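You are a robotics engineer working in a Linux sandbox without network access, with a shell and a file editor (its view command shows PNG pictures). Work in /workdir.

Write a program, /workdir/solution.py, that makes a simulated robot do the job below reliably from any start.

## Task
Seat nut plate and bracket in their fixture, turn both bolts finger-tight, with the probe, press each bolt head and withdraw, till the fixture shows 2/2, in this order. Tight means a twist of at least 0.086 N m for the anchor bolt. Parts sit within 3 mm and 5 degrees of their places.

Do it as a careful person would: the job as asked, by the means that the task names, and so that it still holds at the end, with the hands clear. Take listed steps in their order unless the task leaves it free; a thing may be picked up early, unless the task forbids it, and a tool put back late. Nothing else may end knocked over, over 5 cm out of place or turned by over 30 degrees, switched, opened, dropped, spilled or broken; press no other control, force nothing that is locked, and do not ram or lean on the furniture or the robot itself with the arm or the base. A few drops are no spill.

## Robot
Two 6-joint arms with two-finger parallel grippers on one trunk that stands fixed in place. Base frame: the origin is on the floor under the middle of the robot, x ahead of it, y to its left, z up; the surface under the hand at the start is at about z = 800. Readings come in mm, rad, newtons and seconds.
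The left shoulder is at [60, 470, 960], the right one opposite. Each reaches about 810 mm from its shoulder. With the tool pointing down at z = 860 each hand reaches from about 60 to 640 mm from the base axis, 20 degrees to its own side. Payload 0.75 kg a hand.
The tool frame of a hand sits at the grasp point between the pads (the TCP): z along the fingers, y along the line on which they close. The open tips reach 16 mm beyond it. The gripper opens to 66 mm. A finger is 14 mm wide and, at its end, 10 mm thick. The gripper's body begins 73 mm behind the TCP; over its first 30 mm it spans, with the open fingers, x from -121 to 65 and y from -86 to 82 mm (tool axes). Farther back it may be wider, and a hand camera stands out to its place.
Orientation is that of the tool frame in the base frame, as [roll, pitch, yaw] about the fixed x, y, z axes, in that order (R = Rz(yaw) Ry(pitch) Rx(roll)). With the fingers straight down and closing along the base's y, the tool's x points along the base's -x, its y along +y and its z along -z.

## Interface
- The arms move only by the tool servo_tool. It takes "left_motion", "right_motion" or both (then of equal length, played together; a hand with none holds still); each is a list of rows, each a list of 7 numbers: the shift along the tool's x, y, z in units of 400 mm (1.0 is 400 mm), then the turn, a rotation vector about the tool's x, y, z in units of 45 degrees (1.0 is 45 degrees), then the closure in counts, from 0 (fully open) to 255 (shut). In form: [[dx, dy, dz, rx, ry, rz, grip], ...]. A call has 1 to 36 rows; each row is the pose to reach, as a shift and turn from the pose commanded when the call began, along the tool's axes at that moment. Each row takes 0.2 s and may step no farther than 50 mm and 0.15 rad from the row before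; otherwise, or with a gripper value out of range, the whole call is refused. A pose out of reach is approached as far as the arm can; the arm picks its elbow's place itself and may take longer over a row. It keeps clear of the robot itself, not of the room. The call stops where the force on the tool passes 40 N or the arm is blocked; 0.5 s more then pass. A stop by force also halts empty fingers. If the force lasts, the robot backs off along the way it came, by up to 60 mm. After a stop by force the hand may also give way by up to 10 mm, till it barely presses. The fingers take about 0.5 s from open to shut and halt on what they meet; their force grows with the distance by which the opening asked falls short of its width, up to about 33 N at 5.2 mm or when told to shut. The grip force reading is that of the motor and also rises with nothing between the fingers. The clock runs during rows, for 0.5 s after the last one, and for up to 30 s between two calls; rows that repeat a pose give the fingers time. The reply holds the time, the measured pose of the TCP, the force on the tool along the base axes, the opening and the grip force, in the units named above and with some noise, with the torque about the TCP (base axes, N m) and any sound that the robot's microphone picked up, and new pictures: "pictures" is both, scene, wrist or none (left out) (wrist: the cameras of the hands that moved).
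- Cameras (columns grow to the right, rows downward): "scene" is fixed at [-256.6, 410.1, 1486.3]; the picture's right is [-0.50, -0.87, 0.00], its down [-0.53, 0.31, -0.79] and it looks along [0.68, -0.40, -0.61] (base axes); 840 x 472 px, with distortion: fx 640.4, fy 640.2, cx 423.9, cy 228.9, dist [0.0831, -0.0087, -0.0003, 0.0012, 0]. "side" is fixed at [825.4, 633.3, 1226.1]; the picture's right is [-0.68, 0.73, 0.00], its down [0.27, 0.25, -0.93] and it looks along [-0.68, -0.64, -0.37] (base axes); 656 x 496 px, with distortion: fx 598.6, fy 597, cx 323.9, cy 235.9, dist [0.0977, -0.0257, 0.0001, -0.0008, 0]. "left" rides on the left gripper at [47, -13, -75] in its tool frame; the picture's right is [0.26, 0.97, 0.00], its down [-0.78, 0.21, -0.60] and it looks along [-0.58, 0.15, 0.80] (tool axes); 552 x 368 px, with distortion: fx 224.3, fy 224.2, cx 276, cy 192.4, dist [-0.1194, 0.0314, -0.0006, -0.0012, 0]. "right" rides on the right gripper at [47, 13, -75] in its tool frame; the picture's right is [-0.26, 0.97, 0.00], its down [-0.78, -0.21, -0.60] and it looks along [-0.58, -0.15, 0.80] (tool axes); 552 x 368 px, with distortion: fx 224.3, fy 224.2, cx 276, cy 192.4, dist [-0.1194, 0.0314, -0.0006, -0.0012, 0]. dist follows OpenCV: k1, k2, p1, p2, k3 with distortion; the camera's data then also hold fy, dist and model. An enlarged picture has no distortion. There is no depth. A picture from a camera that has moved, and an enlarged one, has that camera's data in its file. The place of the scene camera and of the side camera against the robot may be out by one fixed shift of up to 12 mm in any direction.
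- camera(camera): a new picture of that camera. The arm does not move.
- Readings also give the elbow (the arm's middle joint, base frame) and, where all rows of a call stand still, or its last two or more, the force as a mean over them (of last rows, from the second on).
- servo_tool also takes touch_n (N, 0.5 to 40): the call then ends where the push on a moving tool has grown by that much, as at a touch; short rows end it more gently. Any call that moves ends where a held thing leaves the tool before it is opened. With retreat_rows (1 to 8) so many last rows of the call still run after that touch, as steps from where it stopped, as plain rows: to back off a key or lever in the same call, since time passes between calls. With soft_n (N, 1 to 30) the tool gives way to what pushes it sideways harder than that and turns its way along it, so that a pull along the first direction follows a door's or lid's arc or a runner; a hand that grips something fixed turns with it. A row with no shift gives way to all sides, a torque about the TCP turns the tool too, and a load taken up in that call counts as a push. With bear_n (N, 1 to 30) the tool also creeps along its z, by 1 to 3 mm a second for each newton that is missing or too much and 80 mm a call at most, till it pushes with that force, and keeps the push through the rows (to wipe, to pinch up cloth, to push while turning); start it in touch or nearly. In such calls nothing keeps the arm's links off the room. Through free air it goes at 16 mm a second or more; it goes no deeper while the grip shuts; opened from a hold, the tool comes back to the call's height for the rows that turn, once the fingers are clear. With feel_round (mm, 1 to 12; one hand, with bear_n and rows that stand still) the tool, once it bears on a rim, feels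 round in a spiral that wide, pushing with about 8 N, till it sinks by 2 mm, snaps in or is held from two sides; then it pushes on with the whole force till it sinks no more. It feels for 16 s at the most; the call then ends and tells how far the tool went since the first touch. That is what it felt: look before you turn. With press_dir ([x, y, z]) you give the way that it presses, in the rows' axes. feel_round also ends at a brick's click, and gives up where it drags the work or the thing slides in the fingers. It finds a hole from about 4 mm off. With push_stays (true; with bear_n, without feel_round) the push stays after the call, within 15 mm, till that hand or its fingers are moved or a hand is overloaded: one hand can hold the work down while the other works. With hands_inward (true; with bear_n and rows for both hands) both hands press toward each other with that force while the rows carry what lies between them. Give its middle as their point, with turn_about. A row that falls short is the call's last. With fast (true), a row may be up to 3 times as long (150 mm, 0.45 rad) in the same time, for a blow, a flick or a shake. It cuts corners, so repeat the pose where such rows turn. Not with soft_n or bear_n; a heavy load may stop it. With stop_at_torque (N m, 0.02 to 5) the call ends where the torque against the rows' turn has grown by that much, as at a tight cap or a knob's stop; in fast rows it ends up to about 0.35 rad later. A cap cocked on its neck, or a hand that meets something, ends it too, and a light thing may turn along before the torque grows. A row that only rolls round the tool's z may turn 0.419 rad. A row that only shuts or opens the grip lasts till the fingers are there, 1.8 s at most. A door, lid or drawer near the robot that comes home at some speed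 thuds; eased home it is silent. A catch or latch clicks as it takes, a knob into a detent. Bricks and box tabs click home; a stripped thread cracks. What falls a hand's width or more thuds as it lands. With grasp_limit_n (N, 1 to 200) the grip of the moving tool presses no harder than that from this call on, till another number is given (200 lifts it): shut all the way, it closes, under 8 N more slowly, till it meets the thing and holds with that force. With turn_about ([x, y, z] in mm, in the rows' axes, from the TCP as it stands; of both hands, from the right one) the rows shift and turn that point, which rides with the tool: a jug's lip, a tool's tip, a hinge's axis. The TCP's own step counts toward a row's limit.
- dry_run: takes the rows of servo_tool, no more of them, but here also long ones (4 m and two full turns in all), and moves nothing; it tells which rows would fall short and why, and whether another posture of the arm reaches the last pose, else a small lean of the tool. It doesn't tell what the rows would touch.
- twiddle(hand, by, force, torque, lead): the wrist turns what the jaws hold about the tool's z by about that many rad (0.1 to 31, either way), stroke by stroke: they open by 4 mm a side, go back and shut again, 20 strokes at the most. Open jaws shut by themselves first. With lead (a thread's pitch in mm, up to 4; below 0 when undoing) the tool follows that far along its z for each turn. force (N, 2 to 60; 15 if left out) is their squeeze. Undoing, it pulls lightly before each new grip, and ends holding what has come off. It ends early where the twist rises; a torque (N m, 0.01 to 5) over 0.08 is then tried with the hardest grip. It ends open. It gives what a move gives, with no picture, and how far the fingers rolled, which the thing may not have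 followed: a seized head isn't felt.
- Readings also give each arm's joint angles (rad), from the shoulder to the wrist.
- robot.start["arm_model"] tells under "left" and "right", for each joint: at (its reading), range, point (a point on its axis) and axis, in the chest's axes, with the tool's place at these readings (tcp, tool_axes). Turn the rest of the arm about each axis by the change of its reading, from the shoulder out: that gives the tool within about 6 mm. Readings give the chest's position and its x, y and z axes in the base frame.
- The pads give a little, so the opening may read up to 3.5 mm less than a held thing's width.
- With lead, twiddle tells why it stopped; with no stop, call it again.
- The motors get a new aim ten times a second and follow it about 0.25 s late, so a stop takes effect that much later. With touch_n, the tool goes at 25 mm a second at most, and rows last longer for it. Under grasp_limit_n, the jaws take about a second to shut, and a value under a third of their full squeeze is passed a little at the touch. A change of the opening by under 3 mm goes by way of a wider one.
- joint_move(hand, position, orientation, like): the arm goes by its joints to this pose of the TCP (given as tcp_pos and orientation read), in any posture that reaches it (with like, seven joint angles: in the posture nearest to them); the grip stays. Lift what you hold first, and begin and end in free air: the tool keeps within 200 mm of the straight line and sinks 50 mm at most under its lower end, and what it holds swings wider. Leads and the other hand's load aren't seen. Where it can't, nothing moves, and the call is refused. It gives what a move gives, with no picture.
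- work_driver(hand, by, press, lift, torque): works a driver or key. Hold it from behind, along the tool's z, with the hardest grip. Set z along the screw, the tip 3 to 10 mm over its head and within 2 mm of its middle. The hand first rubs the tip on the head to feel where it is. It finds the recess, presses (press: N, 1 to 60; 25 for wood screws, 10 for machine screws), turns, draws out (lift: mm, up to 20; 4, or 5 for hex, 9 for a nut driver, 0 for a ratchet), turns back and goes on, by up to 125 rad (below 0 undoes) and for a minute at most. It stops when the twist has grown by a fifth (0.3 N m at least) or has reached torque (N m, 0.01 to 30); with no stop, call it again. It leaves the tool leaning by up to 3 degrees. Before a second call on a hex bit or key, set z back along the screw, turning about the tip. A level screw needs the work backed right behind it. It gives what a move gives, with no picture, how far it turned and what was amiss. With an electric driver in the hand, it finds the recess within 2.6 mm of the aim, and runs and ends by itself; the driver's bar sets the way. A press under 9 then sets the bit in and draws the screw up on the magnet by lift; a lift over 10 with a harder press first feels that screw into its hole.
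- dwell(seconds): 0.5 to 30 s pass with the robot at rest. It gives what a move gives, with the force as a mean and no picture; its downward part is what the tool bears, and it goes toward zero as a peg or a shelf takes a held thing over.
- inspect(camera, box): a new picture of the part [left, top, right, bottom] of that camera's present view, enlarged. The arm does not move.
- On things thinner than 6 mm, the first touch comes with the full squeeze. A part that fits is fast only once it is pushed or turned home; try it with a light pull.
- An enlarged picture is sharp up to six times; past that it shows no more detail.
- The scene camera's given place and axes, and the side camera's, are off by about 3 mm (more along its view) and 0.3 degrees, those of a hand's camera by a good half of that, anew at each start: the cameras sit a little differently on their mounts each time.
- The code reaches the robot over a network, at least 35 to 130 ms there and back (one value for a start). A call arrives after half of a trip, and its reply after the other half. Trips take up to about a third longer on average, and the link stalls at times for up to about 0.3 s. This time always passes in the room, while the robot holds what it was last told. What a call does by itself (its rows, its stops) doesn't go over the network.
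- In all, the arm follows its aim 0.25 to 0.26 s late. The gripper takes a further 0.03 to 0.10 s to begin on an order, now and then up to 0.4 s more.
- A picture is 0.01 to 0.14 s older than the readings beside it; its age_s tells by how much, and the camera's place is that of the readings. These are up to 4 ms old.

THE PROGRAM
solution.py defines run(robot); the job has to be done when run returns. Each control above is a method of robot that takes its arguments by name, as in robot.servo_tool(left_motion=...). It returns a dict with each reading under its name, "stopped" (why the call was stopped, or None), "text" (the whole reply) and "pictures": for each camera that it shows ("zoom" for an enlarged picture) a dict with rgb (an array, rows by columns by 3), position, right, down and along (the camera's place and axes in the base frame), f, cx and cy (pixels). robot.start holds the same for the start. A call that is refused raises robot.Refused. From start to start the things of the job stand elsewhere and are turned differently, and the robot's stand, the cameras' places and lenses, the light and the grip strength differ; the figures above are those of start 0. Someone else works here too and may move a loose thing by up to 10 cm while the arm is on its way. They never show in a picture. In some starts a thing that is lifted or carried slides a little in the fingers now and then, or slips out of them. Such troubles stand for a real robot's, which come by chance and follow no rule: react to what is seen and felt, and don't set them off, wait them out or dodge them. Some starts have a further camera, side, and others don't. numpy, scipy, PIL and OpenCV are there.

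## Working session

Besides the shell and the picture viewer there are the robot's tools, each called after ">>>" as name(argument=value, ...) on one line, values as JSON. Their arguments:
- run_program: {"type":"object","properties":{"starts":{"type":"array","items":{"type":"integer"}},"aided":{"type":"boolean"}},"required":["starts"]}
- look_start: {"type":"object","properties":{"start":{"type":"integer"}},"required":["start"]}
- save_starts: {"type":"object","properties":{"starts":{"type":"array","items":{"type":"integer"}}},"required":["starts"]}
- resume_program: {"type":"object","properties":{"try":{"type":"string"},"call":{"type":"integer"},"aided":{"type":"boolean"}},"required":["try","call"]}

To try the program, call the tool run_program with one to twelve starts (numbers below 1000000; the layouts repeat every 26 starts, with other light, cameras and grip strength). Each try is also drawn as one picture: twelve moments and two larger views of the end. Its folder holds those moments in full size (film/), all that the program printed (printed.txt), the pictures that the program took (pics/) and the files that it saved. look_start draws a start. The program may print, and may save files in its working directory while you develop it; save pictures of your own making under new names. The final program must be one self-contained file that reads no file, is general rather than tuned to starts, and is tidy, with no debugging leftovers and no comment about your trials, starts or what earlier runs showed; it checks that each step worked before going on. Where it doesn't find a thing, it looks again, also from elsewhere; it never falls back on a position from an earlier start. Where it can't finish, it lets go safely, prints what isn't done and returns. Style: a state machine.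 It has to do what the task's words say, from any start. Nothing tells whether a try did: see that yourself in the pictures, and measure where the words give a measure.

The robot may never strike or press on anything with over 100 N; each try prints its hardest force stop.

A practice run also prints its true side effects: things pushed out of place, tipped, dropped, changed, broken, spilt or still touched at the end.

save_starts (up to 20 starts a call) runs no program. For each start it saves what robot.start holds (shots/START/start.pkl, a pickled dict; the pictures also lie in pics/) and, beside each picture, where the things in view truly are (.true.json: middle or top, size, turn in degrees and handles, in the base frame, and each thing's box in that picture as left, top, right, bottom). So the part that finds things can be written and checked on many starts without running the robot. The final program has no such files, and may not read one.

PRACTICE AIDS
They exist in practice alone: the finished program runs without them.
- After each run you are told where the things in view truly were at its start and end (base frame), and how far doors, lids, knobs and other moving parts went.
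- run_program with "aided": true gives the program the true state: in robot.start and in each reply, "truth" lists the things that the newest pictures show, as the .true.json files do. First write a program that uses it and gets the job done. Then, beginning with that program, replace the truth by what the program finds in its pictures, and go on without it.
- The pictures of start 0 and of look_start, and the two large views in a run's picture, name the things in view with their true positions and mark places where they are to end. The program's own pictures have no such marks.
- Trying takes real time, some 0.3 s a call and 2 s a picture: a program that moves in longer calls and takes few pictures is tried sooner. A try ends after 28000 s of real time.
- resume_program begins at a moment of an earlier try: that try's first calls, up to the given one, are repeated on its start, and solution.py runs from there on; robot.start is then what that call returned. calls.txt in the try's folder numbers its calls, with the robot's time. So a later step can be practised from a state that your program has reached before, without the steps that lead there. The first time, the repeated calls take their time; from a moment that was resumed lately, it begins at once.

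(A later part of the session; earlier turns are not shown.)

```bash
cd /workdir && cat src/g_arm.py src/h_eyes.py src/i_bench.py
```

```text
# ---------------------------------------------------------------- moving a soft arm precisely

class Setback(Exception):
    """A step did not work out; the state that it belongs to may be tried again."""


class Stopped(Setback):
    """The robot ended a motion by itself."""


class Arm:
    """An arm that is told true poses. It allows for its joints' offsets and for the slack that their friction leaves.

    `aim` is what the motors were last told. `edges` tells, for each joint, by how much its aim must lead it before
    it moves down or up.
    """
    OPEN = 66.0
    SCATTER = np.array([1.2, 2.0, 2.0, 2.0, 2.2, 2.2]) / 1000
    MOST_BIAS = np.array([15, 45, 35, 15, 20, 15]) / 1000
    DEFT = np.array([0.25, 0.02, 1, 1, 1, 0])      # how readily each joint is used for fine moves
    SUBSETS = np.array(list(itertools.product((False, True), repeat=6)))[1:]

    def __init__(self, robot, side, belief):
        self.robot, self.side, self.belief = robot, side, belief
        self.linkage = Linkage(robot.start, side)
        self.offsets, self.closure, self.held = np.zeros(6), 0.0, None
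        self.q = self.fused(self.read_joints(robot.start), self.read_pose(robot.start))
        self.gap, self.force = robot.start[side + '_finger_gap'], np.zeros(3)
        self.aim, self.edges, self.heading = None, np.zeros((2, 6)), None
        self.forget_aim()
        belief.reset(self, np.diag((np.array([1.0, 1.0, 1.0, 2.5, 2.5, 3.0]) * DEG) ** 2))

    def forget_aim(self):
        sag = self.edges.mean(axis=0) * (0, 0.8, 0.8, 0, 0, 0)
        self.aim, self.edges, self.heading = self.q, sag + np.outer((-1, 1), self.slack(self.q)), np.zeros(6)

    def start_afresh(self):
        """Tells the motors outright to stay where they are, so that their aim is known again."""
        aim, pose = self.q, self.linkage.tool(self.q)
        self.note(self.robot.joint_move(hand=self.side, position=pose[:3, 3].tolist(),
                                        orientation=Rotation.from_matrix(pose[:3, :3]).as_euler('xyz').tolist(),
                                        like=np.insert(aim * self.linkage.senses, 2, 0).tolist()))
        self.forget_aim()
        self.aim = aim

    def slack(self, q):
        """Half the play of each joint; that of the shoulder grows with the arm's reach."""
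        reach = length(self.linkage.frames(q)[4][:2, 3] - self.linkage.shoulder[:2])
        return np.array([1.8, 2 + 0.04 * reach, 6.5, 2.6, 3.2, 2.4]) / 1000

    def read_pose(self, reply):
        axes = Rotation.from_euler('xyz', reply[self.side + '_orientation']).as_matrix()
        return frame(reply[self.side + '_tcp_pos'], *axes.T)

    def read_joints(self, reply):
        return np.delete(reply[self.side + '_joint angles'], 2) * self.linkage.senses

    def fused(self, rough, pose, roughness=0.0008):
        """The joint angles that agree best with rough ones and with a reading of the tool's pose."""
        weights = np.repeat([1 / 0.08, 1 / 0.0008], 3)
        effect, miss = self.linkage.jacobian(rough) * weights[:, None], twist_between(self.linkage.tool(rough), pose) * weights
        return rough + np.linalg.solve(effect.T @ effect + np.eye(6) / roughness ** 2, effect.T @ miss)

    def note(self, reply):
        q = self.fused(self.read_joints(reply), self.read_pose(reply))
        travel = np.minimum(np.abs(q - self.q), 0.5)
        self.belief.loosen(self, np.diag((travel + 0.2 * travel.max()) * (np.array([1, 1.5, 2, 4, 4, 3]) / 1000) ** 2))
        self.q, self.gap, self.force = q, reply[self.side + '_finger_gap'], np.array(reply[self.side + '_force'])
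        return reply

    def correct(self, change):
        self.offsets = self.offsets + change

    @property
    def joints(self):
        return self.q + self.offsets

    @property
    def pose(self):
        return self.linkage.tool(self.joints)

    @property
    def jacobian(self):
        return self.linkage.jacobian(self.joints)

    def send(self, aims, **options):
        """Tells the motors these joint angles in turn, with more rows between those that lie too far apart."""
        steps = []
        for last, aim in zip([self.aim, *aims], aims):
            twist = twist_between(self.linkage.tool(last), self.linkage.tool(aim))
            most = 0.4 if (aim[:5] == last[:5]).all() else 0.135
            steps += list(np.linspace(last, aim, int(max(length(twist[:3]) / 46, length(twist[3:]) / most)) + 2)[1:])
        for first in range(0, len(steps), 36):
            back, piece = inverse(self.linkage.tool(self.aim)), steps[first:first + 36]
            rows = [np.r_[twist_between(np.eye(4), back @ self.linkage.tool(aim)) / np.repeat([400, np.pi / 4], 3),
                          self.closure].tolist() for aim in piece]
            reply = self.note(self.robot.servo_tool(**{self.side + '_motion': rows}, **options))
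            self.aim = piece[-1]
            if reply['stopped']:
                self.forget_aim()
                raise Stopped(f'the {self.side} arm {reply["stopped"]}')

    def play(self, path, touching=False):
        """Runs through true joint angles, a row each, aiming past them by the slack.

        What a joint then still lacks is put down to its friction and load, unless the hand may be touching something.
        """
        for first in range(0, len(path), 24):
            piece = np.array(path[first:first + 24]) - self.offsets
            lead, slack, run, aims = self.aim - self.q, self.slack(self.q), np.zeros(6), []
            for q, step in zip(piece, np.diff(piece, axis=0, prepend=[self.q])):
                edges = self.edges + np.outer((-1, 1), self.slack(q) - slack)
                lead = lead + np.minimum(np.abs(step) / 0.0008, 1) * (np.where(step > 0, edges[1], edges[0]) - lead)
                run = np.where(run * step < 0, 0, run) + step
                aims.append(q + lead)
            self.send(aims + aims[-1:])
            self.edges, moved = edges, np.abs(run) > 0.0008
            self.heading = np.where(moved, np.sign(run), self.heading)
            if not touching:
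                self.learn_edges((piece[-1] - self.q) * moved, run)

    def learn_edges(self, lack, run):
        """Shifts the edge that each joint ran toward; after a long run the other edge follows it."""
        ahead, joints = (run > 0).astype(int), np.arange(6)
        edge = self.edges[ahead, joints] + np.clip(lack, -0.02, 0.02) * np.interp(np.abs(lack), (0.003, 0.012), (0.35, 0.8))
        usual, share = 2 * self.slack(self.q), np.minimum(np.abs(run) / 0.04, 1)
        sign = 2 * ahead - 1
        width = np.clip(sign * (edge - self.edges[1 - ahead, joints]), 0.6 * usual, 1.4 * usual)
        self.edges[ahead, joints], self.edges[1 - ahead, joints] = edge, edge - sign * (width + share * (usual - width))
        bias = self.edges.mean(axis=0)
        self.edges += np.clip(bias, -self.MOST_BIAS, self.MOST_BIAS) - bias

    def paced(self, corners, pace):
        """Joint angles along straight runs between corners, at up to `pace` mm a row, easing in and out."""
        dense = np.vstack([np.linspace(a, b, 12, endpoint=False) for a, b in zip(corners, corners[1:])] + [corners[-1]])
        poses = [self.linkage.tool(q) for q in dense]
        twists = np.array([twist_between(a, b) for a, b in zip(poses, poses[1:])])
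        cost = np.maximum(np.linalg.norm(twists[:, :3], axis=1), 330 * np.linalg.norm(twists[:, 3:], axis=1))
        way = np.r_[0, np.cumsum(cost + 1e-6)]
        steps = np.ones(int(way[-1] / pace) + 2)
        steps[[0, -1]] = 0.5
        marks = np.cumsum(steps) / steps.sum() * way[-1]
        return np.column_stack([np.interp(marks, way, column) for column in dense.T])

    def follow(self, corners, pace, touching=False):
        self.play(self.paced([self.joints, *corners], pace), touching)
        if not touching and length(self.miss(self.linkage.tool(corners[-1]), (0, 0, 0))[:3]) > 20:
            raise Setback(f'the {self.side} arm is held up')

    def glide(self, target, pace=12.0, touching=False):
        """Goes the straight way to a pose."""
        start = self.pose
        twist = twist_between(start, target)
        shares = np.linspace(0, 1, int(length(twist[:3]) / 15) + 2)[1:]
        corners = self.linkage.solve(np.array([nudged(start, share * twist) for share in shares]))
        corners[:, 5] = np.unwrap(np.r_[self.joints[5], corners[:, 5]])[1:]
        self.follow(corners, pace, touching)

    def miss(self, target, point):
        """The twist from the hand to its target, about a point of the hand."""
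        pose = self.pose
        return np.r_[carry(target, point) - carry(pose, point), twist_between(pose, target)[3:]]

    def settle(self, target, point=(0, 0, 10), across=0.6, upward=1.0, degrees=1.0, tries=6):
        """Closes in on a pose, each time moving just those joints whose scatter is worth it."""
        weights, edges = 1 / np.r_[across, across, upward, np.broadcast_to(degrees, 3) * DEG], self.edges.copy()
        for _ in range(tries):
            miss = self.miss(target, point) * weights
            if np.abs(miss).max() < 1:
                return
            if (self.jacobian @ (self.edges - edges).mean(axis=0))[2] < -5 and miss[2] * upward < -2:
                self.edges = edges
                raise Setback(f'the {self.side} hand rests on something')
            effect = lever(self.pose[:3, :3] @ point) @ self.jacobian * weights[:, None]
            slack, best = self.slack(self.q), (np.inf, None)
            for subset in self.SUBSETS:
                part, step = effect[:, subset], np.zeros(6)
                step[subset] = np.linalg.solve(part.T @ part + 300 * np.eye(subset.sum()), part.T @ miss)
                scatter = np.hypot(self.SCATTER, 0.25 * slack * (step * self.heading < 0)) * subset
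                cost = ((miss - effect @ step) ** 2).sum() + 0.5 * ((effect * scatter) ** 2).sum()
                best = min(best, (cost, step), key=lambda pair: pair[0])
            self.play([self.joints + best[1] * min(1, 0.03 / max(np.abs(best[1]).max(), 1e-9))])

    def nudge(self, target, point, touching=False):
        """Brings a point of the hand a little way to its target, sparing the shoulder, which has the most play."""
        effect, miss = (lever(self.pose[:3, :3] @ point) @ self.jacobian)[:3] * self.DEFT, self.miss(target, point)[:3]
        step = np.linalg.solve(effect @ effect.T + 100 * np.eye(3), miss) @ effect * self.DEFT
        self.play(np.linspace(self.joints, self.joints + step, int(length(miss) / 1.5) + 2)[1:], touching)

    def circle(self, point, radius):
        """Swings a point of the hand round its aim, with a little roll; from the wrist, so that the push stays the same."""
        ease = np.array([0.25, 0.02, 0.05, 1, 1, 0])
        effect = (lever(self.pose[:3, :3] @ point) @ self.jacobian)[:3] * ease
        angles = np.linspace(0, 3 * np.pi, 26)
        radii = radius * np.clip(np.minimum(angles, angles[::-1]) / 1.8, 0, 1)
        ways = np.column_stack([radii * np.cos(angles), radii * np.sin(angles), 0 * angles])
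        steps = np.linalg.solve(effect @ effect.T + np.diag([0, 0, 30]), ways.T).T @ effect * ease
        steps[:, 5] = radii / 200 * np.sin(2.5 * angles)
        self.send(list(self.aim + steps[1:]) + [self.aim])

    def roll(self, angle, step=0.39, **options):
        """Turns the last joint alone to this true angle."""
        aim = np.r_[self.aim[:5], angle - self.offsets[5]]
        self.send(list(np.linspace(self.aim, aim, int(abs(aim[5] - self.aim[5]) / step) + 2)[1:]) + [aim] * 2, **options)

    def set_gap(self, gap):
        self.closure = float(np.clip(255 * (1 - gap / self.OPEN), 0, 255))
        self.send([self.aim] * 2)


# ---------------------------------------------------------------- cameras, and following things with them

class Camera(Body):
    """A camera, fixed or on a hand. Its pictures are taken enlarged around points of interest."""

    def __init__(self, robot, name, belief, arm=None):
        super().__init__(name)
        self.robot, self.belief, self.rider = robot, belief, arm
        picture = robot.start['pictures'][name]
        self.size = np.array(picture['rgb'].shape[1::-1])
        self.matrix = np.array([[picture['f'], 0, picture['cx']], [0, picture.get('fy', picture['f']), picture['cy']], [0, 0, 1]])
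        self.distortion = np.array(picture.get('dist', np.zeros(5)), float)
        self.local = View.given_camera(picture)
        if arm is not None:
            self.local = inverse(arm.read_pose(robot.start)) @ self.local
        self.given_mount, self.calibrated = self.local, False
        belief.reset(self, spread(9, 0.4) if arm is None else spread(1.8, 0.25))

    def frame_for(self, points, border):
        """The box of the camera's own picture that holds these points, or None if they are out of its sight."""
        local = carry(inverse(self.pose), points)
        flat = np.clip(local[:, :2] / np.maximum(local[:, 2:], 1e-3), -1.6, 1.6)
        pixels = cv2.projectPoints(np.c_[flat, np.ones(len(flat))], np.zeros(3), np.zeros(3), self.matrix, self.distortion)[0][:, 0]
        pad = border * self.matrix[0, 0] / max(local[:, 2].mean(), 50)
        low, high = np.maximum(pixels.min(axis=0) - pad, 0), np.minimum(pixels.max(axis=0) + pad, self.size)
        if (high - low < 4).any():
            return None
        half = max((high - low) / self.size, key=abs).clip(1 / 6, 1) * self.size / 2
        middle = np.clip((low + high) / 2, half, self.size - half)
        return [int(round(value)) for value in (*(middle - half), *(middle + half))]

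    def shoot(self, points=None, border=10):
        box_ = [0, 0, *self.size.tolist()] if points is None else self.frame_for(np.atleast_2d(points), border)
        if box_ is None:
            return None
        picture = self.robot.inspect(camera=self.name, box=box_)['pictures']['zoom']
        if self.rider is not None:
            self.rider.q = self.rider.fused(self.rider.q, View.given_camera(picture) @ inverse(self.given_mount), 0.002)
        view = View(picture, self.pose)
        view.source = self
        return view

    def calibrate(self):
        """Finds where the camera sits on its hand from where it sees the fingers, unless that is known already."""
        if self.calibrated:
            return
        tool, fingers = self.rider.pose, finger_shape(self.rider.gap)
        view = self.shoot(carry(tool, fingers.corners[fingers.corners[:, 2] > 0]), 14)
        view.camera = self.local
        links = [(self, -lever(-self.local[:3, 3]))]
        doubt = self.belief.doubt(links) + spread(0.3, 0.1)
        rough = view.search(fingers, [np.eye(4)], 6)
        fit = view.refine(fingers, rough[0].pose, np.eye(4), doubt, 3) if rough else Fit(None)
        self.calibrated = fit.support > 0.6
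        say('   CALIB', self.name, fit.support)
        if self.calibrated:
            self.belief.learn(links, doubt, twist_between(np.eye(4), fit.pose), fit.information)


# ---------------------------------------------------------------- the bench: its things, and the room between them

FRONT, BACK, RIGHT_END, LEFT_END = -117.5, 152.0, -450.0, 520.0     # the free strip of the bench, about the fixture
FURNITURE = Shape([box((FRONT, 600), (-570, 1200), (-40, 0)), box((BACK + 2, 600), (-290, 290), (0, 12)),
                   box((172, 600), (-570, 1200), (0, 64)), box((220, 280), (-280, -205), (0, 130)),
                   box((220, 280), (205, 280), (0, 130)), box((200, 600), (560, 1200), (0, 420))], 200)
ROBOT_BEAM = Shape([box((-200, 195), (-640, 640), (600, 845))], 200)
UNSEEN = {shape: Shape([box((215, 1000), (-1000, 1000), (600, TABLE + shape.high[2] + 10))], 400)
          for shape in (PLATE, BRACKET, BOLT, PROBE)}               # the room that a thing of unknown place may take up


def lattice(x, y, z, step):
    """Points on the faces of a box."""
    points = np.array(list(itertools.product(*(np.linspace(a, b, int(abs(b - a) / step) + 2) for a, b in (x, y, z)))))
    return points[((points == points.min(axis=0)) | (points == points.max(axis=0))).any(axis=1)]


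def hand_cloud():
    """Rows of point, wanted clearance, and the side to which the point moves as the fingers open."""
    rows = []
    for z, half, thick in ((16.2, 7.5, 9.7), (12, 7.5, 9.7), (8, 7.5, 9.7), (3, 7.5, 9.7), (-3, 7.5, 9.7), (-8, 7.5, 9.7),
                           (-13, 8.5, 23.5), (-20, 18.5, 23.5), (-28, 18.5, 23.5), (-35, 18.5, 23.5), (-42, 27, 25.5),
                           (-56, 27, 25.5), (-70, 27, 25.5)):
        outline = np.unique(lattice((-half, half), (0 if z > -10 else 3, thick), (z, z), 4 if z > -15 else 8), axis=0)
        rows += [(x, side * y, z, np.interp(z, (-60, -30, 0), (4, 1.6, 1.6)), side) for x, y, _ in outline for side in (1, -1)]
    for x, y, z in (((-40, 30), (-86, 86), (-110, -73)), ((25, 66), (-32, 32), (-110, -72)),
                    ((-122, -35), (-40, 40), (-165, -88)), ((-45, 35), (-45, 45), (-200, -110))):
        rows += [(*point, 7, 0) for point in lattice(x, y, z, 19)]
    return np.array(rows)


HAND = hand_cloud()


class Bench:
    """Knows where the things are, keeps that up from pictures, and tells how much room a motion has."""

    def __init__(self, belief):
        self.belief = belief
        self.fixture, self.holder, self.block = Body('fixture', FIXTURE), Body('holder', HOLDER), Body('block', BLOCK)
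        self.plate, self.bracket, self.probe = Body('nut plate', PLATE), Body('bracket', BRACKET), Body('probe', PROBE)
        self.bolts = [Body('first bolt', BOLT), Body('second bolt', BOLT)]
        self.loose = [self.probe, self.bracket, self.plate, *self.bolts]
        self.things = [self.fixture, self.holder, self.block, *self.loose]

    def set_down(self, thing, pose, mm, degrees):
        if thing.rider is not None:
            thing.rider.held = None
        thing.local, thing.rider, thing.examined = pose, None, False
        self.belief.reset(thing, spread(mm, degrees), () if thing is self.fixture else self.fixture.links(pose[:3, 3]))

    def settle_at(self, thing, pose):
        """Takes a well seen pose; if it is near one of rest on the bench, that is what it is."""
        shape = thing.shape
        tilt = min(STANCES.get(shape, (0,)), key=lambda tilt: abs(tilt - tilt_of(pose)))
        rest = unspun(shape, resting(shape, *carry(pose, shape.middle)[:2], heading_of(pose), tilt), pose)
        if np.linalg.norm(carry(rest, shape.corners) - carry(pose, shape.corners), axis=1).max() < 3 + shape.radius / 40:
            self.set_down(thing, rest, (1.5, 1.5, 0.4), (0.3, 0.3, 2) if tilt % np.pi == 0 else 2)
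        else:
            self.set_down(thing, pose, 1.0, 60 / shape.radius)
        thing.examined = True

    def level(self, thing, height):
        """Takes a thing to stand upright on the fixture at this height."""
        heading = np.arctan2(thing.pose[1, 0], thing.pose[0, 0])
        self.set_down(thing, resting(thing.shape, *thing.middle[:2], heading, 0, TABLE + height), (0.8, 0.8, 0.5), (0.2, 0.2, 40 / thing.shape.radius))
        thing.examined = True

    def fix(self, thing, height):
        self.level(thing, height)
        self.loose.remove(thing)

    def holds(self, point):
        x, y, z = carry(inverse(self.fixture.pose), point)
        return FRONT - 3 < x < BACK + 22 and RIGHT_END < y < LEFT_END and -10 < z < 160

    def admits(self, thing, pose, depth):
        """Whether a thing at this pose would sink into nothing by more than that depth; a bolt's shank may."""
        cloud = thing.shape.cloud
        cloud = carry(pose, cloud[cloud[:, 2] >= SHANK] if thing.shape is BOLT else cloud)
        solid = [pair for pair in self.obstacles([thing]) if pair[0] not in UNSEEN.values() and pair[0] is not HOLDER]
        return self.clearance(cloud, np.full(len(cloud), -depth), solid, 0.1) > 0

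    @staticmethod
    @contextlib.contextmanager
    def without(thing):
        """For planning: as if a thing were not there."""
        before, thing.local, thing.examined = (thing.local, thing.examined), None, True
        try:
            yield
        finally:
            thing.local, thing.examined = before

    def lose(self, thing):
        self.set_down(thing, thing.pose, 1, 1)
        thing.last_seen, thing.local = thing.middle, None

    def take_up(self, thing, arm, local):
        thing.local, thing.rider, arm.held = local, arm, thing
        self.belief.reset(thing, spread((1.0, 0.8, 1.0), (1, 1, 5)) if thing.shape is BOLT else spread((1.5, 0.8, 1.5), (3, 4, 3)))

    def blockers(self, view, seen=None):
        """What may stand between a camera and a thing."""
        found = [(thing.shape, thing.pose, 0.6) for thing in self.things if thing.found and thing is not seen]
        arm = view.source.rider
        return found + ([] if arm is None else [(finger_shape(arm.gap, whole=True), arm.pose, 0.8)])

    def track(self, thing, view, least=0.45):
        """Fits a thing near where it is expected; a good fit goes into the belief."""
        if view is None:
            return False
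        view.camera, view.blockers = view.source.pose, self.blockers(view, thing)
        expected = thing.pose
        origin = expected[:3, 3]
        links = thing.links(origin) + [(part, -link) for part, link in view.source.links(origin)]
        distance = length(thing.middle - view.eye)
        doubt = self.belief.doubt(links) + spread(np.array([1, 1, 5]) * (0.06 + distance / 1500), 0.2, view.camera)
        if thing.shape is BOLT:     # the top of its head shows well, its flange and so its tilt don't
            about_top = lever(-BOLT_TOP * expected[:3, 2])
            doubt += about_top @ spread(0, (5, 5, 0), expected) @ about_top.T
        fit = view.locate(thing.shape, expected, doubt)
        if fit.support < least or fit.seen < 0.1:
            return False
        self.belief.learn(links, doubt, twist_between(expected, fit.pose), fit.information)
        view.camera = view.source.pose
        return True

    def obstacles(self, without=()):
        fixed = [(ROBOT_BEAM, np.eye(4))] + ([(FURNITURE, self.fixture.pose)] if self.fixture.found else [])
        fixed += [(UNSEEN[thing.shape], np.eye(4)) for thing in self.loose if thing.rider is None and not thing.examined]
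        return fixed + [(thing.shape, thing.pose) for thing in self.things
                        if thing.found and thing.rider is None and thing not in without]

    @staticmethod
    def clearance(points, wanted, obstacles, enough=12.0):
        """By how much the points clear the obstacles beyond what each of them wants, counted up to `enough`."""
        least = enough
        for shape, pose in obstacles:
            local = carry(inverse(pose), points)
            near = np.maximum(shape.low - local, local - shape.high).max(axis=1) < wanted + least
            for solid in shape.solids if near.any() else ():
                close = np.flatnonzero(near)
                close = close[np.maximum(solid.low - local[close], local[close] - solid.high).max(axis=1) < wanted[close] + least]
                if len(close):
                    least = min(least, (solid.distance(local[close]) - wanted[close]).min())
        return least

    @staticmethod
    def arm_cloud(arm, q, gap, held=None):
        """Points of an arm, its hand and what that holds, with the clearance that each wants."""
        frames = arm.linkage.frames(q)
        elbow, wrist = frames[2][:3, 3], frames[4][:3, 3]
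        links = np.vstack([np.linspace((arm.linkage.shoulder + elbow) / 2, elbow, 6), np.linspace(elbow, wrist, 12)])
        points = [carry(frames[-1], HAND[:, :3] + np.outer(HAND[:, 4], Y * gap / 2)), links]
        wanted = [HAND[:, 3], np.full(len(links), 45.0)]
        if held is not None:
            points.append(carry(frames[-1] @ held.local, held.shape.cloud))
            wanted.append(np.full(len(held.shape.cloud), 1.0))
        return np.vstack(points), np.concatenate(wanted)
```

```bash
cd /workdir && cat src/j_planner.py
```

```text
# ---------------------------------------------------------------- choosing grasps and ways

DOWN = np.diag([-1.0, 1.0, -1.0, 1.0])
TIPS, HEAD_GRIP, TURNING_GAP = 16.2, 20.5, 23.0      # the fingers' ends on the tool; their height and gap at a bolt
LEANS = np.arange(-8, 9) * 8 * DEG

# where the pads go, how far behind the fingers' ends, the width there, a cost, the room for each finger on letting go
SPOTS = {PLATE: [((0, y, z), depth, 23.8, abs(y) / 6 + cost, 3.5)
                 for y in (0, -12, 12, -30, 30) for z, depth, cost in ((8.5, 5, 0), (9.5, 3, 1))],
         BRACKET: [((29.5, y, z), 4, 3, abs(y) / 6 + (z - 26) / 1.5, 3) for y in (0, -12, 12) for z in (26, 28, 30, 32)],
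         BOLT: [((0, 0, 23.2), 3.5, 16, 0, 3.5), ((0, 0, 23.5), 2, 16, 0.7, 3.5),
                ((0, 0, 5), 4.5, 9.8, 2, 4), ((0, 0, 17), 4.5, 22, 7, 3)],
         PROBE: [((0, 0, z), 6, 34, cost, 5) for z, cost in ((140, 0), (165, 1.5), (110, 1.5))]}


class Grasp:
    """The tool's pose in a thing's frame, the thing's width there, and the room that each finger gets on letting go.

    A round thing is laid down with a `spin` about its z that keeps the fingers level.
    """

    def __init__(self, shape, hold, width, cost, release):
        self.hold, self.width, self.cost, self.release = hold, width, cost, release
        x, y, _ = np.cross(hold[:3, 1], Z) * np.copysign(1, np.cross(hold[:3, 1], Z) @ hold[:3, 2])
        self.spin = turn(-Z * np.arctan2(y, x) * (shape in STANCES))


class Leg:
    """One pick and place: the thing, the arm, its grasp and opening, the goal, and whether that is a stop on the bench."""

    def __init__(self, cost=np.inf, thing=None, arm=None, grasp=None, opening=None, goal=None):
        self.cost, self.thing, self.arm, self.grasp, self.opening, self.goal = cost, thing, arm, grasp, opening, goal
        self.interim = False


def grasps_on(shape, pose):
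    """The ways to grip a thing that lies so: the fingers close level, and the tool may lean about that line."""
    axis = pose[:3, 2]
    if shape in (PLATE, BRACKET):
        closings = [pose[:3, 0], -pose[:3, 0]]
    elif abs(axis[2]) > np.cos(25 * DEG):
        closings = [pose[:3, :3] @ (np.cos(a), np.sin(a), 0) for a in np.arange(0, 360, 30) * DEG]
    else:
        closings = [unit(np.cross(Z, axis)), unit(np.cross(axis, Z))]
    found, back = [], inverse(pose)
    for closing, lean in itertools.product(closings, LEANS):
        approach = turn(closing * lean)[:3, :3] @ unit(closing[2] * closing - Z)
        axes = np.cross(closing, approach), closing, approach
        for point, depth, *rest in SPOTS[shape]:
            at_head = shape is BOLT and point[2] > HEAD_GRIP
            off_flange = np.clip(7 * axes[0] @ axis, -3.5, 3.5) * at_head
            found.append(Grasp(shape, back @ frame(carry(pose, point), *axes) @ shift(off_flange, 0, depth - TIPS), *rest))
    return found


def turned_copies(shape, pose):
    """The poses in which a thing serves equally well."""
    count = {PLATE: 2, BRACKET: 1}.get(shape, 24)
    return np.array([pose @ turn(Z * 2 * np.pi * k / count) for k in range(count)])


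class Planner:
    """Weighs grasps, places and ways by a cost: about 1 for a slight drawback, infinite for what can't be done."""
    EXTRA_LEG = 5.0
    CORNERS = np.array([(x, y, z) for x, y, z in ((66, 32, -72), (-122, 40, -88), (30, 86, -73), (-40, 86, -73))
                        for y in (y, -y)])

    def __init__(self, bench, arms):
        self.bench, self.arms = bench, arms

    def strain(self, arm, tools, upright=1.0):
        """How ill these poses suit an arm: by their lean, its stretch and its joints' ends. Out of reach is infinite."""
        linkage = arm.linkage
        q = linkage.solve(tools) - arm.offsets
        spare = np.minimum(linkage.spare_reach(tools), linkage.spare_reach(shift(0, 0, 25) @ tools))
        lean = np.arccos(np.clip(-tools[..., 2, 2], -1, 1))
        lowest = (tools[..., 2, :3] @ self.CORNERS.T).min(axis=-1) + tools[..., 2, 3]
        cost = upright * (lean / 0.45) ** 2 + (np.maximum(75 - spare, 0) / 42) ** 2 + (q[..., 5] / 2.4) ** 4 + (q[..., 3] / 1.5) ** 2
        cost += (np.maximum(0.65 - q[..., 4], 0) / 0.17) ** 2
        unfit = (spare < 10) | (q[..., 4] < 0.3) | ((q < linkage.low + 0.15) | (q > linkage.high - 0.15)).any(axis=-1)
        wrist = linkage.to_wrist(tools)
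        cramped = (wrist[..., 0] < 30) | (np.hypot(wrist[..., 0], wrist[..., 1]) < 120)
        return np.where(unfit | cramped | (lowest < TABLE + 7), np.inf, cost)

    def room(self, arm, q, gap, obstacles, held=None, enough=12.0):
        return self.bench.clearance(*self.bench.arm_cloud(arm, q, gap, held), obstacles, enough)

    def tightness(self, arm, tool, gap, obstacles, grace=0.0):
        """A cost for the little room that a hand has at a pose, above it, and on its way back from it."""
        least = np.inf
        for pose in (tool, tool @ shift(0, 0, -18), tool @ shift(0, 0, -45), shift(0, 0, 25) @ tool):
            points, wanted = self.bench.arm_cloud(arm, arm.linkage.solve(pose), gap)
            if self.bench.clearance(points, wanted, obstacles, 0.1) < -grace:
                return np.inf
            high = points[:, 2] > tool[2, 3] - 4
            least = min(least, self.bench.clearance(points[high], wanted[high], obstacles, 8))
        return ((8 - least) / 5) ** 2

    def opening(self, arm, shape, pose, grasp, obstacles):
        """How wide to open for a grasp, and what it costs."""
        tool = pose @ grasp.hold
        points, _ = self.bench.arm_cloud(arm, arm.linkage.solve(tool), grasp.width + 3.5)
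        if self.bench.clearance(points, np.full(len(points), 1.0), [(shape, pose)], 0.1) < 0:
            return np.inf, None
        for room, cost in ((8, 0), (4, 1.5)):
            cost += self.tightness(arm, tool, grasp.width + 2 * room, obstacles)
            if cost < np.inf:
                return cost, grasp.width + 2 * room
        return np.inf, None

    def best_end(self, arm, grasp, goals, obstacles, extra, bound=np.inf, grace=0.0):
        """The goal, of several, at which this grasp costs least, and that cost."""
        goals = goals @ grasp.spin
        tools = goals @ grasp.hold
        costs, best = self.strain(arm, tools) + extra, (bound, None)
        for index in np.argsort(costs)[:24]:
            if costs[index] >= best[0]:
                break
            cost = costs[index] + self.tightness(arm, tools[index], grasp.width + 2 * grasp.release, obstacles, grace)
            if cost < best[0]:
                best = cost, goals[index]
        return best if best[1] is not None else (np.inf, None)

    def direct(self, thing, pose, goals, extra=0.0, bound=40.0):
        """The cheapest single pick and place from a pose to any of the goals."""
        grasps, obstacles = grasps_on(thing.shape, pose), self.bench.obstacles([thing])
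        holds, options = np.array([grasp.hold for grasp in grasps]), []
        for arm in self.arms:
            starts = self.strain(arm, pose @ holds) + [grasp.cost for grasp in grasps]
            starts += 0.1 * np.abs(arm.linkage.solve(pose @ holds) - arm.joints).max(axis=1)
            for index in np.flatnonzero(starts < bound):
                end = (self.strain(arm, goals @ (grasps[index].spin @ holds[index])) + extra).min()
                options.append((starts[index] + end, starts[index], arm, grasps[index]))
        best = Leg(bound)
        for least, start, arm, grasp in sorted(options, key=lambda option: option[0]):
            if least >= best.cost:
                break
            cost, opening = self.opening(arm, thing.shape, pose, grasp, obstacles)
            if least + cost < best.cost:
                end, goal = self.best_end(arm, grasp, goals, obstacles, extra, best.cost - start - cost)
                if goal is not None:
                    best = Leg(start + cost + end, thing, arm, grasp, opening, goal)
        return best if best.arm else Leg()

    def end_for(self, thing, goals, extra=0.0):
        """The best of the goals for a thing as it now sits in the hand, or None."""
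        grasp = Grasp(thing.shape, inverse(thing.local), thing.rider.gap, 0, 3)
        return self.best_end(thing.rider, grasp, goals, self.bench.obstacles(), extra, grace=1.5)[1]

    def free_places(self, thing, tilt):
        """Poses in which a thing can rest on the bench, clear of the others and of its edge, and how cramped each is."""
        shape, fixture = thing.shape, self.bench.fixture.pose
        obstacles = [pair for pair in self.bench.obstacles([thing]) if pair[0] is not FURNITURE]
        count = 1 if tilt == 0 and shape in STANCES else 12
        stances = [resting(shape, 0, 0, 2 * np.pi * k / count, tilt) for k in range(count)]
        margin, edge = (20, 45) if shape in STANCES else (12, 15)
        places, costs = [], []
        for x, y in itertools.product(range(-70, 111, 36), range(-260, 441, 40)):
            spot = carry(fixture, (x, y, 0))
            above = spot + np.outer((40, 100), Z)
            cramped = ((110 - self.bench.clearance(above, np.array([-50.0, 0.0]), obstacles, 110)) / 35) ** 2 + (max(x, 0) / 110) ** 2
            for stance in stances:
                pose = shift(*spot[:2], 0) @ stance
                cloud = carry(pose, shape.cloud)
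                depth = carry(inverse(fixture), cloud)[:, 0]
                if FRONT + edge < depth.min() and depth.max() < BACK - margin:
                    if self.bench.clearance(cloud, np.full(len(cloud), margin), obstacles, 0.1) > 0:
                        places += [pose @ turn(Z * k * np.pi / 6) for k in range(12 // count)]
                        costs += [cramped] * (12 // count)
        return np.array(places).reshape(-1, 4, 4), np.array(costs)

    def onward_costs(self, thing, places, goals, extra):
        """For each place, a low estimate of the cost of going on from there to the goals, or to a better stance."""
        grasps, obstacles = grasps_on(thing.shape, places[0]), self.bench.obstacles([thing])
        holds, best = np.array([grasp.hold for grasp in grasps]), np.full(len(places), np.inf)
        for arm in self.arms:
            if goals is None:
                ends = self.strain(arm, (places @ inverse(places[0]) @ self.righted(places[0]))[:, None] @ holds) + self.EXTRA_LEG
            else:
                ends = np.array([self.best_end(arm, grasp, goals, obstacles, extra, 15)[0] for grasp in grasps])
            best = np.minimum(best, (self.strain(arm, places[:, None] @ holds) + ends + [g.cost for g in grasps]).min(axis=1))
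        return best

    @staticmethod
    def righted(pose):
        """A bolt that lies head down, tipped over its flange to lie head up."""
        return resting(BOLT, *carry(pose, BOLT.middle)[:2], heading_of(pose), BOLT_HEAD_UP)

    def relay(self, thing, goals, extra, tilt, bound):
        """The first leg of a way to the goals by a stop on the bench in this stance."""
        (places, cramped), best, final = self.free_places(thing, tilt), Leg(bound), tilt < 90 * DEG
        if not len(places):
            return Leg()
        onward = self.onward_costs(thing, places, goals if final else None, extra) + cramped + self.EXTRA_LEG
        for _ in range(25):
            leg = self.direct(thing, thing.pose, places, onward, bound=best.cost - 1.5)
            if leg.arm is None:
                break
            apart = np.abs(places - leg.goal)[:, :, 2 * (thing.shape in STANCES):].sum(axis=(1, 2))
            index = int(apart.argmin())
            if final:
                cost = self.direct(thing, leg.goal, goals, extra).cost + self.EXTRA_LEG
            else:
                cost = self.direct(thing, leg.goal, self.righted(leg.goal)[None]).cost + 2 * self.EXTRA_LEG
            leg.cost, leg.interim = leg.cost - onward[index] + cramped[index] + cost, True
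            best = min(best, leg, key=lambda leg: leg.cost)
            alike = (np.linalg.norm(places[:, :3, 3] - leg.goal[:3, 3], axis=1) < 45) & (places[:, :3, 2] @ leg.goal[:3, 2] > 0.8)
            onward[alike] += min(cost + cramped[index] - onward[index], 4)
            onward[apart < 1e-3] = np.inf
        return best if best.arm else Leg()

    def best_relay(self, thing, goals, extra, best):
        """A leg to a stop on the bench, in any stance that leads on, if that beats the best leg so far."""
        tilt = tilt_of(thing.pose)
        for stance in STANCES[BOLT][:3] if thing.shape is BOLT else (0,):
            if best.cost > self.EXTRA_LEG + 3 and tilt - 90 * DEG < stance <= max(tilt + 10 * DEG, BOLT_HEAD_UP * (tilt > 20 * DEG)):
                best = min(best, self.relay(thing, goals, extra, stance, min(best.cost, 60)), key=lambda leg: leg.cost)
        return best

    def out_of_the_way(self, thing, tilt=0.0, needed=()):
        """Free places for a thing, and what each costs by how near it lies to the work and to spots that are needed."""
        places, costs = self.free_places(thing, tilt)
        apart = 240 if thing.shape is PROBE else 60 + thing.shape.radius
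        others = [other.middle for other in [self.bench.fixture, *self.bench.loose] if other is not thing and other.found]
        for spot, distance, unit_length in [(spot, apart, 50) for spot in others] + [(spot, max(apart, 150), 20) for spot in needed]:
            costs = costs + (np.maximum(distance - np.linalg.norm(places[:, :2, 3] - spot[:2], axis=1), 0) / unit_length) ** 2
        return places, costs

    def aside(self, thing, *needed):
        """The leg that takes a thing out of the way."""
        tilt = nearest_stance(thing.pose) if thing.shape is BOLT else 0.0
        places, costs = self.out_of_the_way(thing, tilt, needed)
        leg = self.direct(thing, thing.pose, places, costs) if len(places) else Leg()
        leg.interim = True
        return leg

    def next_leg(self, thing, goals, extra):
        """The next pick and place toward the goals: straight there, by way of the bench, or clearing something away."""
        best = self.direct(thing, thing.pose, goals, extra)
        others = [other for other in self.bench.loose if other is not thing and other.found]
        others.sort(key=lambda other: length(other.middle - thing.middle) - other.shape.radius)
        for other in others if best.cost > self.EXTRA_LEG + 3 else ():
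            with self.bench.without(other):
                freed = self.direct(thing, thing.pose, goals, extra, min(best.cost - self.EXTRA_LEG, 14))
            leg = self.aside(other, thing.middle) if freed.arm else Leg()
            if leg.arm:
                return leg
        best = self.best_relay(thing, goals, extra, best)
        for other in others:
            if best.arm is None:
                with self.bench.without(other):
                    freed = self.best_relay(thing, goals, extra, self.direct(thing, thing.pose, goals, extra))
                best = self.aside(other, thing.middle, freed.goal[:3, 3]) if freed.arm else best
        for other in sorted(others, key=lambda other: other.shape is not PROBE):
            spots = [thing.middle] + [goals[0][:3, 3]] * (other.shape is PROBE)
            if best.arm is None and min(length((other.middle - spot)[:2]) for spot in spots) < 100 + other.shape.radius:
                best = self.aside(other, *spots)
        if best.arm is None:
            raise Setback(f'there is no way to grip the {thing.name}')
        return best

    def turning(self, bolt):
        """How to turn a standing bolt: the cost, the arm, the tool's pose about its tips, and the free ends of its roll."""
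        obstacles, tips = self.bench.obstacles([bolt]), carry(bolt.pose, (0, 0, HEAD_GRIP))
        rolls, best = np.linspace(-2.6, 2.6, 27), (np.inf, None, None, None)
        for arm, lean in itertools.product(self.arms, np.arange(0, 8, 1.5) * DEG):
            attitude = turn(unit(np.cross(Z, arm.linkage.shoulder - tips)) * lean) @ DOWN
            tool = shift(tips) @ attitude @ shift(0, 0, -TIPS)
            spare = arm.linkage.spare_reach(tool)
            cost = (max(50 - spare, 0) / 15) ** 2 + (lean / (3 * DEG)) ** 2
            if spare < 8 or cost >= best[0]:
                continue
            q = arm.linkage.solve(shift(0, 0, TABLE + BOLT_HOME - bolt.pose[2, 3]) @ tool)
            free = [self.room(arm, np.r_[q[:5], roll], TURNING_GAP, obstacles, enough=1) > -2 for roll in rolls]
            runs = [rolls[list(run)] for is_free, run in itertools.groupby(range(len(rolls)), free.__getitem__) if is_free]
            run = max(runs, key=len, default=[0])
            cost += 12 / max(run[-1] - run[0], 1e-3)
            if len(run) > 5 and cost < best[0]:
                best = cost, arm, attitude, (run[0], run[-1])
        return best

    def route(self, arm, target):
        """Joint angles along a way to a pose: straight, as low as has room, and drawn in toward the shoulder if need be."""
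        linkage, obstacles = arm.linkage, self.bench.obstacles()
        margin = 11.0 if arm.held else 24.0
        first, last = arm.joints, linkage.solve(target, spare=3)
        ends = linkage.tool(first), linkage.tool(last)

        def room(q):
            return self.room(arm, q, arm.gap, obstacles, arm.held, margin)

        def raised(index, height, pull):
            pose = linkage.tool(first + shares[index] * (last - first))
            spot = ends[0][:3, 3] + shares[index] * (ends[1][:3, 3] - ends[0][:3, 3])
            inward = unit((linkage.shoulder - spot) * [1, 1, 0]) * pull * min(1, 4 * shares[index], 4 - 4 * shares[index])
            q = linkage.solve(shift(spot + inward + Z * height - pose[:3, 3]) @ pose, spare=8)
            rolled = first[5] + shares[index] * (last[5] - first[5])
            return np.r_[q[:5], np.clip(rolled + wrapped(q[5] - rolled), -2.97, 2.97)]

        at_ends = room(first), room(last)
        if at_ends[1] < -1:
            raise Setback(f'the {arm.side} arm has no room where it is to go')
        way = max(length(ends[1][:3, 3] - ends[0][:3, 3]), 130 * np.abs(last - first)[3:].max())
        shares = np.linspace(0, 1, int(way / 14) + 2)
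        wanted = np.minimum(margin, np.minimum(at_ends[0] + 0.3 * way * shares, at_ends[1] + 0.3 * way * (1 - shares))) - 1
        best = (-np.inf, None)
        for pull in (0, 70, 150):
            heights = np.zeros(len(shares))
            for index in range(1, len(shares) - 1):
                while heights[index] < 260 and room(raised(index, heights[index], pull)) < wanted[index]:
                    heights[index] += 7 + 0.25 * heights[index]
            heights = np.minimum(np.maximum.accumulate(heights), np.maximum.accumulate(heights[::-1])[::-1])
            heights = np.max([np.pad(heights, 2)[k:k + len(heights)] for k in range(5)], axis=0)
            path = [raised(index, height, pull) for index, height in enumerate(heights)]
            lack = min(room(q) - want for q, want in zip(path, wanted))
            best = max(best, (lack, path + [last]), key=lambda pair: pair[0])
            if lack > -2:
                break
        if best[0] < 3 - margin:
            raise Setback(f'the {arm.side} arm has no free way')
        return best[1]
```

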